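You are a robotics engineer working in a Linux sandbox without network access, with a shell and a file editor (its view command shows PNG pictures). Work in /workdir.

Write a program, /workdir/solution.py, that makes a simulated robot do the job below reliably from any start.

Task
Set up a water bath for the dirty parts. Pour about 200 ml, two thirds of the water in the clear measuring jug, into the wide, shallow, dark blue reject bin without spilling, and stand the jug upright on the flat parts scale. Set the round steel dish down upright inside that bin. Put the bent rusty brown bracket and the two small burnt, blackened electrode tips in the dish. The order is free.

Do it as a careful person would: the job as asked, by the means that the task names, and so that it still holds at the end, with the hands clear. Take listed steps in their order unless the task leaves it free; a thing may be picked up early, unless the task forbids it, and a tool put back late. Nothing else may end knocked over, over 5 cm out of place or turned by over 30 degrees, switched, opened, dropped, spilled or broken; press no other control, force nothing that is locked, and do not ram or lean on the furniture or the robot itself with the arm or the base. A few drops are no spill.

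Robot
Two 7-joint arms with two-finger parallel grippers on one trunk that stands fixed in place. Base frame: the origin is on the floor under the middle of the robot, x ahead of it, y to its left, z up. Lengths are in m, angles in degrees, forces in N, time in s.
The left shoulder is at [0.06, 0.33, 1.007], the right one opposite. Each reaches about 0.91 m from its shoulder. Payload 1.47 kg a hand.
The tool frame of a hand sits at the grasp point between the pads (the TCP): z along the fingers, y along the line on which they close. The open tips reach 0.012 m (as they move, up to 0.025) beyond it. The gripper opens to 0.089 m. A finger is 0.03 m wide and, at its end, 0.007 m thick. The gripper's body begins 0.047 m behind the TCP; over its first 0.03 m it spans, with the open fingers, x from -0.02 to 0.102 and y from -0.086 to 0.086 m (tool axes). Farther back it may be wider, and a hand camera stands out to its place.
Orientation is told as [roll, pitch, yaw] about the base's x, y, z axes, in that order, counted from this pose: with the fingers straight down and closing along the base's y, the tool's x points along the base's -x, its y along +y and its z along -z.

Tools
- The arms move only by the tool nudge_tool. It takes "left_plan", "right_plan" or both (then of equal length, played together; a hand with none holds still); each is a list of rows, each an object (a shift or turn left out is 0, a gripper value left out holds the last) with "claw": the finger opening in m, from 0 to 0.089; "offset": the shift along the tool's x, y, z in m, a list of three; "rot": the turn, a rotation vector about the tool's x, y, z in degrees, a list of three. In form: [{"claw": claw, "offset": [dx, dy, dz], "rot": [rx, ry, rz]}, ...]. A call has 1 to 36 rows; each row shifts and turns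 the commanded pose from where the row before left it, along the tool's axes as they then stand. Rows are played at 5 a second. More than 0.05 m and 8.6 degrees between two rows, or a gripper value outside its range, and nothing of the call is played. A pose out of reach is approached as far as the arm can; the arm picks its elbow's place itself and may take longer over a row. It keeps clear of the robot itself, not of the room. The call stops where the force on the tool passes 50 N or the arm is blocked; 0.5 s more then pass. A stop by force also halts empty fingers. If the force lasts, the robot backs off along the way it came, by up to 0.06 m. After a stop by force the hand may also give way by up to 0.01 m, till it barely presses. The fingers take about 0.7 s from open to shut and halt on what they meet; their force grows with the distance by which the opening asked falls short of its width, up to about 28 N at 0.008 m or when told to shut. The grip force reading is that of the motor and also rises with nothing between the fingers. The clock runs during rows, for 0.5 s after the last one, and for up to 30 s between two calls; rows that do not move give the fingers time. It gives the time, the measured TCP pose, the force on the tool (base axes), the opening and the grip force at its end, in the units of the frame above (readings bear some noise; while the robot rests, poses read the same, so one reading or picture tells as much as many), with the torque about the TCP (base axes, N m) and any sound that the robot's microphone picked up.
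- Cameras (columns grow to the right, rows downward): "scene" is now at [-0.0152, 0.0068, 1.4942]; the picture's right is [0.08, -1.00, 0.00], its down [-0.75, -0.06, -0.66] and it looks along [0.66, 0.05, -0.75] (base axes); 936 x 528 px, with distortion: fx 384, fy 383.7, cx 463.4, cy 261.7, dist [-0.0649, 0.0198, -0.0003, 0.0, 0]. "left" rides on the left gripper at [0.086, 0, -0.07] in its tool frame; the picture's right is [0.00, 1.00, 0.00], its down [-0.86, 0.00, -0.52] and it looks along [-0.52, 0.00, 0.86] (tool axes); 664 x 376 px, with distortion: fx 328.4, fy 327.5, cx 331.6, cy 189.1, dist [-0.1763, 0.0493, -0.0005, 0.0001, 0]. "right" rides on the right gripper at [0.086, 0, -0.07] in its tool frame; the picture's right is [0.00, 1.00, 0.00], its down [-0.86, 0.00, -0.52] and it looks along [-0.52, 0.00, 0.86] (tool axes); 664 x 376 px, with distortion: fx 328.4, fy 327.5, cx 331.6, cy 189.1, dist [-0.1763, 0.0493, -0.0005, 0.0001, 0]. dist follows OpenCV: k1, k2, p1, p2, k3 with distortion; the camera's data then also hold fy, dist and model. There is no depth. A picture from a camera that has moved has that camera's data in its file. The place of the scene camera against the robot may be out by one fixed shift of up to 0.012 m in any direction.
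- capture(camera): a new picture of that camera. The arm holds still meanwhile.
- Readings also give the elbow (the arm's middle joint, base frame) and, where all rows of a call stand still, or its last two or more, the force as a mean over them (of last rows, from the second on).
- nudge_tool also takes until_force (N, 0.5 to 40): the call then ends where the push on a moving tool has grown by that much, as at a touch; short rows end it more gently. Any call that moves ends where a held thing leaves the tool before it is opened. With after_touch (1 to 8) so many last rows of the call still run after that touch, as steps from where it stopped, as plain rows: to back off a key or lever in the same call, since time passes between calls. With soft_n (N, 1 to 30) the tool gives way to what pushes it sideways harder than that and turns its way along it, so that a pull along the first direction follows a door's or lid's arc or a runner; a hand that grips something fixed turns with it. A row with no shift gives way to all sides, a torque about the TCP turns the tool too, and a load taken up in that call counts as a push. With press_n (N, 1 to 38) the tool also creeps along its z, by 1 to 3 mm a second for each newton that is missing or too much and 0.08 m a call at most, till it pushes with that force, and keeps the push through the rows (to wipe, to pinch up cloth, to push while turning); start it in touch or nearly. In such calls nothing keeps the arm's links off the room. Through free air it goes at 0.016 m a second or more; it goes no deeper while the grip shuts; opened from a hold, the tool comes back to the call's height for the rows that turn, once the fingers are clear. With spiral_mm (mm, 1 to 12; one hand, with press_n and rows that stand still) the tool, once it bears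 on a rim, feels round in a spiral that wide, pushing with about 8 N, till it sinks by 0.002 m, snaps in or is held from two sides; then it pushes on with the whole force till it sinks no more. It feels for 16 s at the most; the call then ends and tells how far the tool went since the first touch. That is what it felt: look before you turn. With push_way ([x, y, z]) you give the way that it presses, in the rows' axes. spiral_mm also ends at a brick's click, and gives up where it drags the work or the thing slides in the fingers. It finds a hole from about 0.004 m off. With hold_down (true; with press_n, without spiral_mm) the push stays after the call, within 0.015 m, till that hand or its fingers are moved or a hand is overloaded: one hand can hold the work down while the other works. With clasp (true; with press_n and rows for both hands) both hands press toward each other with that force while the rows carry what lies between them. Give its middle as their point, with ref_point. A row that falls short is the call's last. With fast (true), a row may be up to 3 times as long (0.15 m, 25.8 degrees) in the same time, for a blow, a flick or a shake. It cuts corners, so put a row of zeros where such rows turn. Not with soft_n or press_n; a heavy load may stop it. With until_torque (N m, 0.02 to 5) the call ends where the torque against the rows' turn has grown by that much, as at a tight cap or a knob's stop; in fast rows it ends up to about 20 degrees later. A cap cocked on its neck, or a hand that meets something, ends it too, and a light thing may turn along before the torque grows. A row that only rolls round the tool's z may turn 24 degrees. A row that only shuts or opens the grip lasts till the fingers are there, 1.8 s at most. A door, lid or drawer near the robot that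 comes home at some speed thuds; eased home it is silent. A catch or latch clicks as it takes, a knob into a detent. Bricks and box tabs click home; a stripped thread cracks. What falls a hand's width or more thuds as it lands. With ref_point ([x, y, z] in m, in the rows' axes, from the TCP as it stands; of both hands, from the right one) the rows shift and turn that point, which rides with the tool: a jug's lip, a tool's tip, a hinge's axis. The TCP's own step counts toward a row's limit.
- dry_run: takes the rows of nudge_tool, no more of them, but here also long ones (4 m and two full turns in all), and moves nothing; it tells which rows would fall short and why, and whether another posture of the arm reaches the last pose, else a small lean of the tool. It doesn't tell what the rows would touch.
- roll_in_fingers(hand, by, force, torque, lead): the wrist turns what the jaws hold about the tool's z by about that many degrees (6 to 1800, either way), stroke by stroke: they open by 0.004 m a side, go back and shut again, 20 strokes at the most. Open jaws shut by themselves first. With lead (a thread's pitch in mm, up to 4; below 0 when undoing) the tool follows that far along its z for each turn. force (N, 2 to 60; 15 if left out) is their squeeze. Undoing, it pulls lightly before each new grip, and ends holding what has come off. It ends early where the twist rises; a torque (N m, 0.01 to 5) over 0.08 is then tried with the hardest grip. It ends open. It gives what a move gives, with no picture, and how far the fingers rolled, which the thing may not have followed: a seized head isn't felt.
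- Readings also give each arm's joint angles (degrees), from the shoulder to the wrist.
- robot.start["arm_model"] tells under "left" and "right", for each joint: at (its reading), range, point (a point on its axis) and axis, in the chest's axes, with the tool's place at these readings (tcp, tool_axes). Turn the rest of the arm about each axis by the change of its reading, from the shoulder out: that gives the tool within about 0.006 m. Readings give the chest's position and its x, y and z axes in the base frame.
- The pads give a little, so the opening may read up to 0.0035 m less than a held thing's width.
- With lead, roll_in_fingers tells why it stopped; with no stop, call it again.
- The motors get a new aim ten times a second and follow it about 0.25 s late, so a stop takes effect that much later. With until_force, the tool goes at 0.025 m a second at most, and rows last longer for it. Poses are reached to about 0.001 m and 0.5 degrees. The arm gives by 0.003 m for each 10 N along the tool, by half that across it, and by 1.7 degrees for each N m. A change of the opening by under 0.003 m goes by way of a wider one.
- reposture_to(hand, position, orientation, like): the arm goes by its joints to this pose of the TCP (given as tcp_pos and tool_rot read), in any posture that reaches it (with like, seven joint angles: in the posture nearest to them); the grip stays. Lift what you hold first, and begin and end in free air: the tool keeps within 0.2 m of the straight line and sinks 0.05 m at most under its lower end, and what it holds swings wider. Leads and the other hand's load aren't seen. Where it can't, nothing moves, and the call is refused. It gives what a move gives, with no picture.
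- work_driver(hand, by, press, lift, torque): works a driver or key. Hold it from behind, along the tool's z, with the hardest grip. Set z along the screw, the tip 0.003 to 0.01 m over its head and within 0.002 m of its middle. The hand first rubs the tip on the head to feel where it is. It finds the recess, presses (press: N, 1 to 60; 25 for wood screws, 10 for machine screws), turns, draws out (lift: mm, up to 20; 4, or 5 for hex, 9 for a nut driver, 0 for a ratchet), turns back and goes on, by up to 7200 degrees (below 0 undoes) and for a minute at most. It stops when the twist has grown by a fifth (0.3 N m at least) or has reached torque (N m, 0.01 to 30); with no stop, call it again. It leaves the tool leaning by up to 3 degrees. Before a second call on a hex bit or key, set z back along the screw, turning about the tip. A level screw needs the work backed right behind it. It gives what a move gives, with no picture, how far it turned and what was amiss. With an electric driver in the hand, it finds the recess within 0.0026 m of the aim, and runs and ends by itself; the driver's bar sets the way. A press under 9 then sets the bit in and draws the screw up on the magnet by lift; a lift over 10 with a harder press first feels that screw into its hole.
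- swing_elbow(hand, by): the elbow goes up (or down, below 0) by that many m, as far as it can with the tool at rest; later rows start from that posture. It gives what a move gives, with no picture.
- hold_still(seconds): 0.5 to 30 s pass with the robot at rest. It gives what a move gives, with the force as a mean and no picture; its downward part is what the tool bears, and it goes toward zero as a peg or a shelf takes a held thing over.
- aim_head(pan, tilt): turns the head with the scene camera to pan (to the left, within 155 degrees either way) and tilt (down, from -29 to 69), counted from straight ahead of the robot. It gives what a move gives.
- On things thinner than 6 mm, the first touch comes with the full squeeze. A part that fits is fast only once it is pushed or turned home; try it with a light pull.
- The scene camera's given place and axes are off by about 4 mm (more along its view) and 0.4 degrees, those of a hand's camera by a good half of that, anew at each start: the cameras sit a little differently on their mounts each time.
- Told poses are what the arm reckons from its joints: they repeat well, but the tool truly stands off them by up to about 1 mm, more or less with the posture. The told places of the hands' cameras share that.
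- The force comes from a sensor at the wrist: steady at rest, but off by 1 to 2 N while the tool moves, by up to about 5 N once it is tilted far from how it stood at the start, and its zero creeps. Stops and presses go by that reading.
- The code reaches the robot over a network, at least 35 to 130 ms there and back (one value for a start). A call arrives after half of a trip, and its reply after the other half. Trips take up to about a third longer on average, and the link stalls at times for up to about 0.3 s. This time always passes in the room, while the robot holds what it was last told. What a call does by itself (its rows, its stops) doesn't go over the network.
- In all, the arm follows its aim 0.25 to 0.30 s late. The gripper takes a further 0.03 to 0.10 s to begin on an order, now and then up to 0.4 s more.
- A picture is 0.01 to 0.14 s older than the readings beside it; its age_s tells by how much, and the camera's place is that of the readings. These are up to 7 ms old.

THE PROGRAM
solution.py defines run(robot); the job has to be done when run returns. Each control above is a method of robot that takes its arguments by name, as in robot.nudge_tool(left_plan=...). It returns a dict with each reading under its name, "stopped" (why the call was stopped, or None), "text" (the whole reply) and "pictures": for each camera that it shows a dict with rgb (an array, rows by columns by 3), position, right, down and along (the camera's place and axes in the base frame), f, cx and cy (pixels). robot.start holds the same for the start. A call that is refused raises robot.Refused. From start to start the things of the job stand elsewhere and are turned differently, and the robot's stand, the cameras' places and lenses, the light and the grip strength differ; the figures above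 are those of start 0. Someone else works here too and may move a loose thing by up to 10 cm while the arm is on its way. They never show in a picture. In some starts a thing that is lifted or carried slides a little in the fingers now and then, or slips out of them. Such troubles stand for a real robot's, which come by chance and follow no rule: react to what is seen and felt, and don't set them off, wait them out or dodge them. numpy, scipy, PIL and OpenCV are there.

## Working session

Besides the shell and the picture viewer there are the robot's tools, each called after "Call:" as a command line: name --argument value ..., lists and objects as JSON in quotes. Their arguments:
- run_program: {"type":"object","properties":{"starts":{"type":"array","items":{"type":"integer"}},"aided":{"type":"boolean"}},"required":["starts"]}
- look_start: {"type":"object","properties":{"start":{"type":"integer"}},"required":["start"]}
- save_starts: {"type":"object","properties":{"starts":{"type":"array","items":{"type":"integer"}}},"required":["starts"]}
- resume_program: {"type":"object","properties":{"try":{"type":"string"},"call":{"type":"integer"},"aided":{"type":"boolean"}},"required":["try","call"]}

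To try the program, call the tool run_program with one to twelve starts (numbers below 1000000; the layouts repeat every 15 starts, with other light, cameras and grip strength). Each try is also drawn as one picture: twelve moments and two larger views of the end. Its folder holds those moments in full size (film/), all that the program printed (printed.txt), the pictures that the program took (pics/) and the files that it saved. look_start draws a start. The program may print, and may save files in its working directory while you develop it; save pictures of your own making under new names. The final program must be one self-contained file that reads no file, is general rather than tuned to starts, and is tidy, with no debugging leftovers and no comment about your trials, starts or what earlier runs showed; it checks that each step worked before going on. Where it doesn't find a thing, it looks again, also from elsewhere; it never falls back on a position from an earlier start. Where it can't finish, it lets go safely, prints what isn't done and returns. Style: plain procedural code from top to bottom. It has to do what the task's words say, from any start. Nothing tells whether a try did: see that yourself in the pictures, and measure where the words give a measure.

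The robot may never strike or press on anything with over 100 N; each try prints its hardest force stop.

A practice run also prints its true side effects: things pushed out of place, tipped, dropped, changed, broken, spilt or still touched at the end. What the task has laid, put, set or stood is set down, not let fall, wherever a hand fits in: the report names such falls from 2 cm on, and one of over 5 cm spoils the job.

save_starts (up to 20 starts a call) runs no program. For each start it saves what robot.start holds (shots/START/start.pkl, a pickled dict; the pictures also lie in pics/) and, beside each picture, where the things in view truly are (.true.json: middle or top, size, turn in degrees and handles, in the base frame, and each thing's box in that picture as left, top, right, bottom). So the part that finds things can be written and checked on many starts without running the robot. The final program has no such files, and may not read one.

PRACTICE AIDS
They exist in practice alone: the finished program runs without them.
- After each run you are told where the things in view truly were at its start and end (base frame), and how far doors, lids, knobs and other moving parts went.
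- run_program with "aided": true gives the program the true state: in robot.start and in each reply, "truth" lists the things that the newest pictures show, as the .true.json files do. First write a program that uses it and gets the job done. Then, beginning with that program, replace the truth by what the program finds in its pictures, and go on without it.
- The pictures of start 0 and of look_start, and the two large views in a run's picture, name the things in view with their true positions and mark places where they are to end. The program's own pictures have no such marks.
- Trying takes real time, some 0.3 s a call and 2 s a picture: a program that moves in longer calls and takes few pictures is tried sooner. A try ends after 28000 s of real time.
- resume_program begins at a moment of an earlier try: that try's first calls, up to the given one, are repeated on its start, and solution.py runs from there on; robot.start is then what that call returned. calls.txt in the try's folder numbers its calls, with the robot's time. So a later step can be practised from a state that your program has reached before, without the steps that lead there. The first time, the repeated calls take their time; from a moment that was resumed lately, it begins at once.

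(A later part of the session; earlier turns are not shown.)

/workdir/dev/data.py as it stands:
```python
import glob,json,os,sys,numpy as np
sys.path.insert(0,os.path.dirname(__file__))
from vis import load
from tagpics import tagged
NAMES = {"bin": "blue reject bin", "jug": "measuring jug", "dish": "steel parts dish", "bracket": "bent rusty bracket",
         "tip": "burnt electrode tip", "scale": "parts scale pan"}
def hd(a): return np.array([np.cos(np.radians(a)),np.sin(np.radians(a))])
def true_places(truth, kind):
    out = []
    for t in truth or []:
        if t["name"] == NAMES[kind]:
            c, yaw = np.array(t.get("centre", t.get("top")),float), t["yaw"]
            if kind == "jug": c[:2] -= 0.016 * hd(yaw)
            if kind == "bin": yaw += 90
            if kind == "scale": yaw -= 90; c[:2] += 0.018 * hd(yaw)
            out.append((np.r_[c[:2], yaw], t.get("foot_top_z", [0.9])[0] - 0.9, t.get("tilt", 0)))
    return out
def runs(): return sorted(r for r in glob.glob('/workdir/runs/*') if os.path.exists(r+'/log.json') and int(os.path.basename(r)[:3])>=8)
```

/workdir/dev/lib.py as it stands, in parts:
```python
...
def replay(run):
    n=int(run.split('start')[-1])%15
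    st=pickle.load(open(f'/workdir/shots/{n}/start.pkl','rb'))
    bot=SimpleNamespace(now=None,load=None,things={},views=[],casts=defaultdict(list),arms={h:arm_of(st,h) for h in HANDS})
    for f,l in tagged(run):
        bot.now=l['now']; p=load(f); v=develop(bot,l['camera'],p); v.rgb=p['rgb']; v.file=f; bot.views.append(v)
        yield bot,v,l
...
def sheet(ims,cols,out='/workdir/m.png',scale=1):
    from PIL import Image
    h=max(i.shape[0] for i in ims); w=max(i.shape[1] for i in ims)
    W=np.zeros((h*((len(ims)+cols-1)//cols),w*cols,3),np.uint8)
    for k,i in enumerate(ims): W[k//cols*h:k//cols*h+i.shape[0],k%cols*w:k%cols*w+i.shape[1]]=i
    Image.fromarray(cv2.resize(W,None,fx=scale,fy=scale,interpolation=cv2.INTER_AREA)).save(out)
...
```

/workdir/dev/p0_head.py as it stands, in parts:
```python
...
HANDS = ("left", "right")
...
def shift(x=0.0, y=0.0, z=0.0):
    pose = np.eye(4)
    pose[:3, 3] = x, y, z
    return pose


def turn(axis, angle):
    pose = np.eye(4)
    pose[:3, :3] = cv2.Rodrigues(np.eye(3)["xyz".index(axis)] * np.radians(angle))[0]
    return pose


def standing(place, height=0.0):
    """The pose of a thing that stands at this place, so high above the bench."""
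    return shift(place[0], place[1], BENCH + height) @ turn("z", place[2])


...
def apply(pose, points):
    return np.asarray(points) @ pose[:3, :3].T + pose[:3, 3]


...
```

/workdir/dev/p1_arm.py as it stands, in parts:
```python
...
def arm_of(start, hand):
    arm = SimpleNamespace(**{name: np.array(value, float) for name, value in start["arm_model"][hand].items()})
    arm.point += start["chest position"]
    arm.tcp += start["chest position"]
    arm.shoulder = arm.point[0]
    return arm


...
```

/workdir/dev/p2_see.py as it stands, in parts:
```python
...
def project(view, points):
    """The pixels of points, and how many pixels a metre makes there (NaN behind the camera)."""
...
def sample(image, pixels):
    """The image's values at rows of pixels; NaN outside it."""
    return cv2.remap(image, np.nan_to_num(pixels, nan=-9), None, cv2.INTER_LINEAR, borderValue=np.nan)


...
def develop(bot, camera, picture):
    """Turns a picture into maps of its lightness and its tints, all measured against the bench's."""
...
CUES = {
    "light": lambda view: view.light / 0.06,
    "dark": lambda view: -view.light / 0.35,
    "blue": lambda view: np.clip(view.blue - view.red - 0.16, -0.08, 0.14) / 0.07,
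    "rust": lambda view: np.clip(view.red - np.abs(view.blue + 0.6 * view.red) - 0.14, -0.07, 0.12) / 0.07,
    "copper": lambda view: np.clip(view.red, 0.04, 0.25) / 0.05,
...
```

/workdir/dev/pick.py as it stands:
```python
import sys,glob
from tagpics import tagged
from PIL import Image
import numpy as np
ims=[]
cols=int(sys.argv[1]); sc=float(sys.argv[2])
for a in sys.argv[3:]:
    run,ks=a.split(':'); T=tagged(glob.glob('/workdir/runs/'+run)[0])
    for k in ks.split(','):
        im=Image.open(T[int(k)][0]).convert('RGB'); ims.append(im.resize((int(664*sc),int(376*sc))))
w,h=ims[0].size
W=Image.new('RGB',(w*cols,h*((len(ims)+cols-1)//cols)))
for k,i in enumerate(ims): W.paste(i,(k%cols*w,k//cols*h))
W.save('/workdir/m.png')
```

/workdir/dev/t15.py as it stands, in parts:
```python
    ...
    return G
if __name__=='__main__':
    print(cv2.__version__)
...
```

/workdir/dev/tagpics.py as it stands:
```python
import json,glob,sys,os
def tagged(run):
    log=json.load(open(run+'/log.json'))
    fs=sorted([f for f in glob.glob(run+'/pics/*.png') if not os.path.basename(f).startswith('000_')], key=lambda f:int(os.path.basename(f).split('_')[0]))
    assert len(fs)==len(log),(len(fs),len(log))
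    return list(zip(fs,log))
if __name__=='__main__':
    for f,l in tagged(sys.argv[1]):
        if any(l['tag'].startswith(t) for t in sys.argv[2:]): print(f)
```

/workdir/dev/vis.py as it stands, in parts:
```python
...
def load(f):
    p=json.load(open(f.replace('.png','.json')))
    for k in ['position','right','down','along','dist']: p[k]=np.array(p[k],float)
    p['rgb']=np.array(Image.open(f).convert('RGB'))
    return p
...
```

```bash
cd /workdir/dev; grep -B4 -A12 TROUBLE ../runs/022_start114/trace.txt | grep -v "move  off" | cut -c1-200; grep -h "held thing left" ../runs/*/trace.txt | grep move | wc -l; for f in ../runs/*/trace.txt; do grep -E "GRASPED|move the held" $f | grep -B1 "move the held" | grep -v "^--" | sed -E 's/; the commanded p off//; s/ z \[.*//' | tr '\n' ' ' | sed "s|^|$(basename $(dirname $f)) |" | sed 's/$/\n/' ; done | grep GRASP | cut -c1-420; python pick.py 3 0.75 '022_start106:31,38,43,49,50,51'
```

```text
  90.8 look #11 left carry_jug<carry_jug
  92.1 look #12 scene check_bin<pour
  92.1    refind bin False [  0.615   0.177 -19.875] on bench  | 0.33@14 0.33@14 0.33@83 0.30@12 0.1s
  92.1    refind bin True [  0.628   0.184 -16.875] on bench  | 0.33@0 0.33@0 0.33@0 0.33@0 0.1s
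 115.4 !! TROUBLE None
 126.0    move the force on the tool changed by as much as w off [-0.     0.     0.009] tcp [ 0.563 -0.061  1.02 ] z [ 0.25 -0.1  -0.96] gap 0.0064 F [-0.2, -0.4, -1.3] q [35, 20, 5, 86, -7, 59, -145]
 139.9 look #13 right view_from<close_in
 139.9    refind scale True [ 0.61  -0.301 -0.75 ] on bench  | 0.57@0 0.34@0 0.18@94 0.11@105 0.1s
 145.6 look #14 right view_from<close_in
 145.6    refind bin True [  0.615   0.177 -19.5  ] on bench  | 0.90@0 0.90@0 0.58@31 0.46@84 0.1s
 149.0 look #15 right view_from<close_in
 149.0    refind jug True [  0.559  -0.113 152.026] on bench  | 0.71@0 0.22@11 0.17@9 0.10@24 0.0s
 155.4 look #16 right view_from<find_handle
 155.4    refind jug True [  0.558  -0.114 152.026] on bench  | 0.60@0 0.16@16 0.11@48 0.10@29 0.0s
 155.4    refind jug True [  0.558  -0.113 152.026] on bench  | 0.65@0 0.65@0 0.65@0 0.65@0 0.1s
 163.6 look #17 right view_from<find_handle
 163.6    refind jug True [  0.561  -0.114 152.026] on bench  | 0.68@0 0.24@11 0.13@20 0.10@57 0.0s
--
 341.1    GRASPED second tip tcp [0.481 0.73  0.928] z [-0. -0. -1.] gap 0.0176 F [0.4, -0.3, 0.4] q [-42, 23, -2, 93, 1, 64, -46]
 341.1    lay free False room 0.0051 carry 0.100 tilt 10 0.9s
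 341.1    plan reach into the dish: cost 2.34
 349.0    move the held thing left the tool; the commanded p off [-0.09   0.15   0.025] tcp [0.499 0.676 1.028] z [ 0.03 -0.02 -1.  ] gap 0.0 F [0.6, 0.0, 0.2] q [-41, 15, 2, 88, 2, 76, -68]
 349.0 !! TROUBLE Trouble('the left hand was stopped in row 12 (left hand): the held thing left the tool; the commanded pose is now the measured one')
 359.6 look #35 left view_from<close_in
 359.6    refind dish True [0.584 0.487 0.   ] on bench  | 0.87@0 0.30@25 0.25@15 0.24@20 0.0s
 366.1 look #36 left view_from<close_in
 366.1    refind second tip False [  0.5     0.675 -27.599] on bench  | 0.30@40 0.06@41 -0.33@132 -0.46@116 0.0s
 376.1 look #37 left view_from<close_in
 376.1    refind second tip True [  0.465   0.669 -27.599] on bench  | 0.81@0 0.57@9 -0.29@157 -1.08@62 0.0s
 383.7 look #38 left view_from<close_in
 383.7    refind second tip True [  0.464   0.669 -27.599] on bench  | 0.83@0 0.60@6 -1.06@65 -1.08@107 0.0s
15
012_start27  264.2    GRASPED second tip tcp [0.572 0.696 0.929]  267.9    move the held thing left the tool [-0.043  0.089 -0.002] tcp [0.625 0.589 1.001] 
013_start33  237.3    GRASPED second tip tcp [0.748 0.418 0.931]  244.6    move the held thing left the tool [-0.001 -0.001  0.005] tcp [0.586 0.177 1.01 ] 
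013_start36  224.6    GRASPED first tip tcp [0.751 0.626 0.932]  228.1    move the held thing left the tool [0.012 0.106 0.025] tcp [0.705 0.492 1.032] 
014_start38  240.1    GRASPED second tip tcp [0.725 0.491 0.932]  243.3    move the held thing left the tool [ 0.234  0.151 -0.004] tcp [0.624 0.428 1.004] 
014_start40  152.2    GRASPED bracket tcp [0.779 0.161 0.931]  157.3    move the held thing left the tool [-0. -0. -0.] tcp [0.532 0.133 1.013] 
016_start46   68.6    GRASPED jug tcp [0.632 0.279 1.025]   73.7    move the held thing left the tool [ 0.272 -0.152 -0.026] tcp [0.605 0.281 1.185] 
016_start52   71.8    GRASPED jug tcp [ 0.482 -0.299  1.018]   76.7    move the held thing left the tool [-0.001  0.    -0.025] tcp [ 0.481 -0.299  1.154] 
020_start46  148.3    GRASPED bracket tcp [0.264 0.966 0.935]  152.2    move the held thing left the tool [ 0.044  0.303 -0.028] tcp [0.264 0.961 0.985] 
020_start52  197.9    GRASPED bracket tcp [0.815 0.437 0.937]  203.6    move the held thing left the tool [0.042 0.192 0.023] tcp [0.79  0.433 1.037] 
020_start79  149.8    GRASPED bracket tcp [0.79  0.457 0.932]  152.5    move the held thing left the tool [ 0.169  0.001 -0.05 ] tcp [0.79  0.456 0.964] 
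021_start60  327.1    GRASPED dish tcp [0.768 0.24  0.942]  330.6    move the held thing left the tool [ 0.087  0.312 -0.002] tcp [0.728 0.245 1.08 ] 
022_start106  324.9    GRASPED dish tcp [0.176 0.716 0.942]  329.4    move the held thing left the tool [-0.241  0.168 -0.   ] tcp [0.196 0.704 1.081]  366.4    GRASPED dish tcp [0.135 0.752 0.942]  369.7    move the held thing left the tool [-0.294  0.215 -0.003] tcp [0.136 0.752 1.079] 
022_start112  158.1    GRASPED bracket tcp [0.815 0.438 0.937]  170.7    move the held thing left the tool [0.006 0.02  0.026] tcp [0.75  0.268 1.04 ] 
022_start114  341.1    GRASPED second tip tcp [0.481 0.73  0.928]  349.0    move the held thing left the tool [-0.09   0.15   0.025] tcp [0.499 0.676 1.028] 
```

View /workdir/m.png

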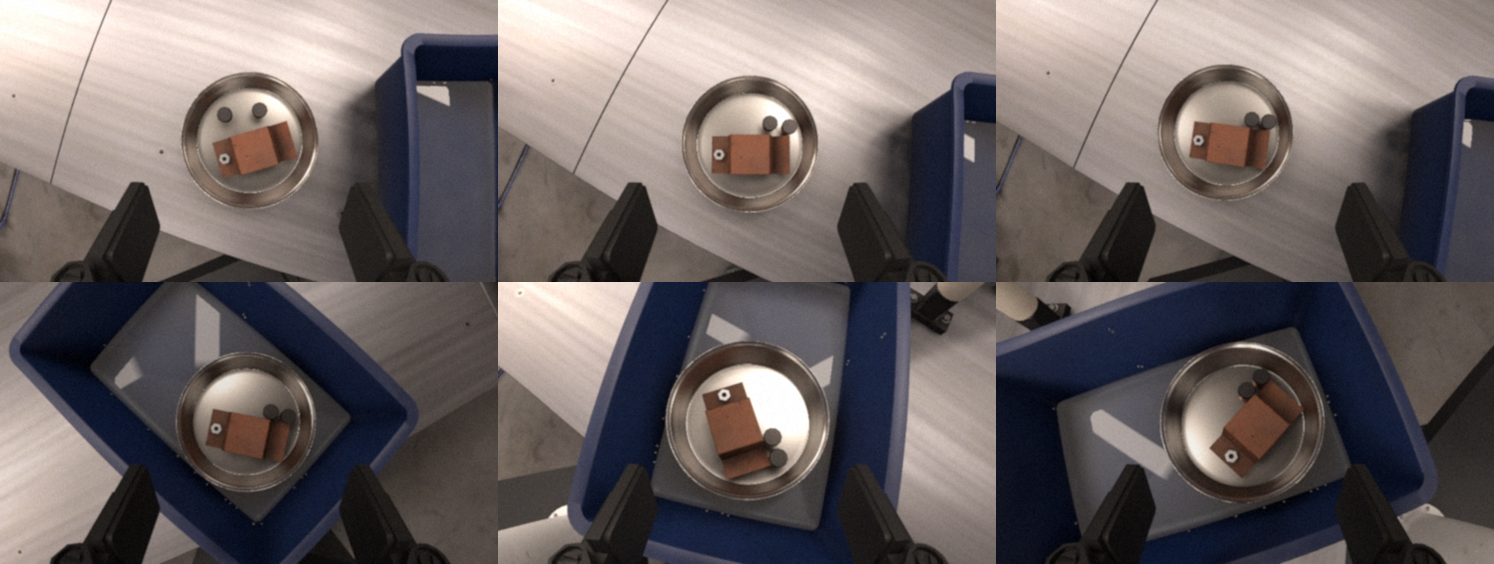

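```bash
cd /workdir/dev; cat > t16.py <<'E'
from lib import *
ims=[]
for run,ks in (('022_start112',(16,17,24,47)),('021_start67',(16,19)),('022_start106',(15,16,17,50))):
    T=tagged('/workdir/runs/'+run)
    for k in ks:
        p=load(T[k][0]); rgb=np.float32(p['rgb']); m=(np.log(rgb[...,0]+8)-np.log(rgb[...,1]+8)>0.28)
        n,lab,st,c=cv2.connectedComponentsWithStats(np.uint8(m))
        if n<2: continue
        i=1+st[1:,4].argmax(); x,y=c[i].astype(int)
        im=cv2.getRectSubPix(p['rgb'],(180,180),(float(x),float(y)))
        ims.append(cv2.resize(im,None,fx=1.7,fy=1.7,interpolation=cv2.INTER_CUBIC))
sheet(ims,5)
E
python t16.py; python - <<'E'
import json,glob
d=json.load(open(glob.glob('/workdir/shots/7/pics/*scene*.true.json')[0]))
print(type(d), list(d)[:5])
for t in (d.get('things') or list(d.values())[0]):
    if 'bracket' in str(t)[:80] or 'dish' in str(t)[:80]: print(t)
E
```

```text
<class 'dict'> ['time_s', 'things']
{'name': 'steel parts dish', 'centre': [0.739, 0.242, 0.921], 'size': [0.15, 0.146, 0.042], 'yaw': -123.0, 'tilt': 0, 'foot_top_z': [0.9, 0.942], 'box': [340, 190, 412, 239]}
{'name': 'bent rusty bracket', 'centre': [0.819, 0.434, 0.911], 'size': [0.09, 0.044, 0.022], 'yaw': 68.0, 'tilt': 0, 'foot_top_z': [0.9, 0.922], 'box': [285, 186, 326, 211]}
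```

View /workdir/m.png

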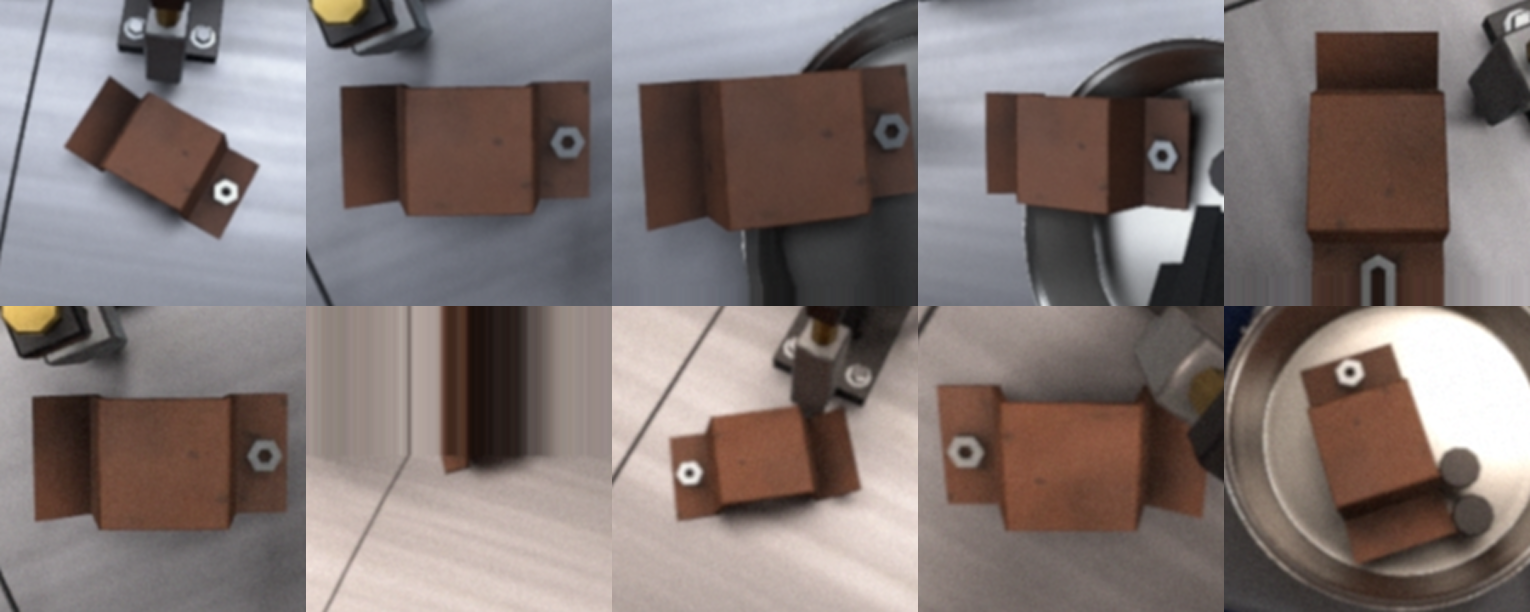

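```bash
cd /workdir/dev; cat > t17.py <<'E'
from lib import *
from scipy.optimize import minimize
def getviews(run,ks):
    T=tagged('/workdir/runs/'+run); n=int(run.split('start')[-1])%15
    st=pickle.load(open(f'/workdir/shots/{n}/start.pkl','rb')); out=[]
    bot=SimpleNamespace(now=None,load=None,things={},views=[],casts=defaultdict(list),arms={h:arm_of(st,h) for h in HANDS})
    for k,(f,l) in enumerate(T[:max(ks)+1]):
        if k in ks or k>max(ks)-12:
            bot.now=l['now']; p=load(f); v=develop(bot,l['camera'],p); v.rgb=p['rgb']; v.l=l
            if k in ks: out.append(v)
    return out
def patches(views,centre):
    out=[]
    for view in views:
        middle,scale=project(view,centre); half=int(0.09*scale[0])
        rust=cv2.morphologyEx(np.float32(np.clip(CUES["rust"](view),-1,1)),cv2.MORPH_CLOSE,np.ones((5,5)))*~view.hidden
        grid=np.float32(np.dstack(np.meshgrid(*[np.arange(-half,half)]*2))+middle)
        out.append((view,middle-half,np.nan_to_num(sample(rust,grid))))
    return out
def overlap(P,pose,prof):
    C=apply(pose,[(x,y,z) for y in(-0.022,0.022) for x,z in prof]); tot=0
    for view,corner,rust in P:
        px=np.int32((project(view,C)[0]-corner)*16); m=np.zeros(rust.shape,np.uint8)
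        for k in range(5): cv2.fillConvexPoly(m,px[[k,k+1,k+7,k+6]],1,shift=4)
        tot+=rust[m>0].sum()/rust[rust>0].sum()
    return tot/len(P)
if __name__=='__main__':
  for run,ks in(('021_start67',(15,16,18,19)),('022_start112',(16,17))):
    V=getviews(run,ks); c=np.array([0.819,0.436,0.911]); P=patches(V,c)
    for yaw in (68,248):
        def prof(p): return [(-0.045,0.001),(-p[0],0.001),(-p[1],0.022),(p[2],0.022),(p[3],0.001),(p[4],p[5])]
        f=lambda p:-overlap(P,standing((0.819+p[6],0.436+p[7],yaw+p[8]*1000)),prof(p))
        x0=np.array([0.024,0.022,0.022,0.024,0.045,0.01,0,0,0])
        r=minimize(f,x0,method='Nelder-Mead',options=dict(initial_simplex=np.vstack([x0,x0+0.003*np.eye(9)]),maxfev=1500))
        print(run,yaw,round(-r.fun,3),np.round(r.x*1000,1))
E
python t17.py
```

```text
021_start67 68 0.93 [26.2 22.1 19.6 26.2 44.8 10.6 -1.2 -0.1 -0.5]
021_start67 248 0.922 [24.1 19.3 22.9 27.2 45.9  8.9 -0.7  1.  -0.3]
022_start112 68 0.929 [25.4 21.2 19.1 26.3 43.8  8.6 -0.2  0.8  0.1]
022_start112 248 0.921 [25.7 18.3 21.5 25.9 44.3 10.5  0.2  1.4  0.3]
```

```bash
cd /workdir/dev; cat > t18.py <<'E'
from t17 import *
PROF=[(-0.045,0.005),(-0.026,0.001),(-0.021,0.022),(0.021,0.022),(0.026,0.001),(0.045,0.005)]
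PROF=[(x,z-0.011) for x,z in PROF]
def full(P,c):
    fits=[(0,shift(*c)@turn("z",yaw)@turn("x",roll)) for yaw in range(0,180,45) for roll in range(0,360,90)]
    fits=[(overlap(P,p,PROF),p) for _,p in fits]
    for step in (1,0.5,0.25,0.12,0.06):
        moves=[m for a in "xyz" for s in(-step,step) for m in (shift(**{a:0.012*s}),turn(a,20*s))]
        for k in range(len(fits)):
            while True:
                best=max(((overlap(P,fits[k][1]@m,PROF),fits[k][1]@m) for m in moves),key=lambda f:f[0])
                if best[0]<=fits[k][0]: break
                fits[k]=best
        fits=sorted(fits,key=lambda f:-f[0])[:max(2,len(fits)//2)]
    return fits
if __name__=='__main__':
  ims=[]
  for run,ks,c in(('022_start112',(19,20,24),(0.78,0.298,0.925)),('022_start112',(19,24,47),(0.78,0.298,0.925)),('022_start112',(19,20),(0.78,0.298,0.925)),('022_start112',(54,55,56),(0.546,0.134,0.925)),('021_start67',(15,16,19),(0.819,0.436,0.925)),('022_start106',(49,50,51),(0.388,0.438,0.93))):
    V=getviews(run,ks); c=np.array(c); P=patches(V,c); t=time.time(); F=full(P,c)
    print(run,ks,'%.1fs'%(time.time()-t))
    for s,p in F: print('   %.3f'%s,p[:3,3],'x',p[:3,0],'z',p[:3,2])
    for v in V:
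        im=v.rgb.copy(); px=project(v,apply(F[0][1],[(x,y,z) for y in(-0.022,0.022) for x,z in PROF]))[0]
        for k in range(5): cv2.polylines(im,[np.int32(px[[k,k+1,k+7,k+6]])],True,(0,255,0),1)
        ims.append(cv2.getRectSubPix(im,(240,200),tuple(map(float,px.mean(0)))))
  sheet(ims,6)
E
python t18.py
```

```text
022_start112 (19, 20, 24) 0.9s
   0.896 [0.772 0.297 0.932] x [0.124 0.959 0.256] z [-0.074 -0.248  0.966]
   0.896 [0.772 0.297 0.932] x [0.132 0.957 0.257] z [-0.057 -0.252  0.966]
022_start112 (19, 24, 47) 0.7s
   0.852 [0.773 0.297 0.931] x [0.091 0.951 0.296] z [-0.082 -0.289  0.954]
   0.852 [0.774 0.297 0.932] x [0.087 0.95  0.299] z [-0.113 -0.289  0.951]
022_start112 (19, 20) 0.5s
   0.895 [0.772 0.297 0.931] x [0.139 0.956 0.257] z [-0.082 -0.248  0.965]
   0.894 [0.772 0.297 0.932] x [0.127 0.968 0.215] z [-0.069 -0.208  0.976]
022_start112 (54, 55, 56) 0.6s
   0.862 [0.544 0.133 0.938] x [0.057 0.962 0.267] z [-0.126 -0.258  0.958]
   0.855 [0.544 0.132 0.935] x [0.053 0.954 0.297] z [-0.111 -0.29   0.951]
021_start67 (15, 16, 19) 0.7s
   0.931 [0.818 0.436 0.911] x [0.381 0.925 0.004] z [-0.005 -0.002  1.   ]
   0.931 [0.818 0.436 0.911] x [0.381 0.925 0.004] z [-0.005 -0.002  1.   ]
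022_start106 (49, 50, 51) 0.6s
   0.750 [0.389 0.439 0.934] x [-0.123  0.987 -0.104] z [-0.027  0.102  0.994]
   0.749 [0.389 0.438 0.933] x [-0.108  0.99  -0.087] z [-0.008  0.087  0.996]
```

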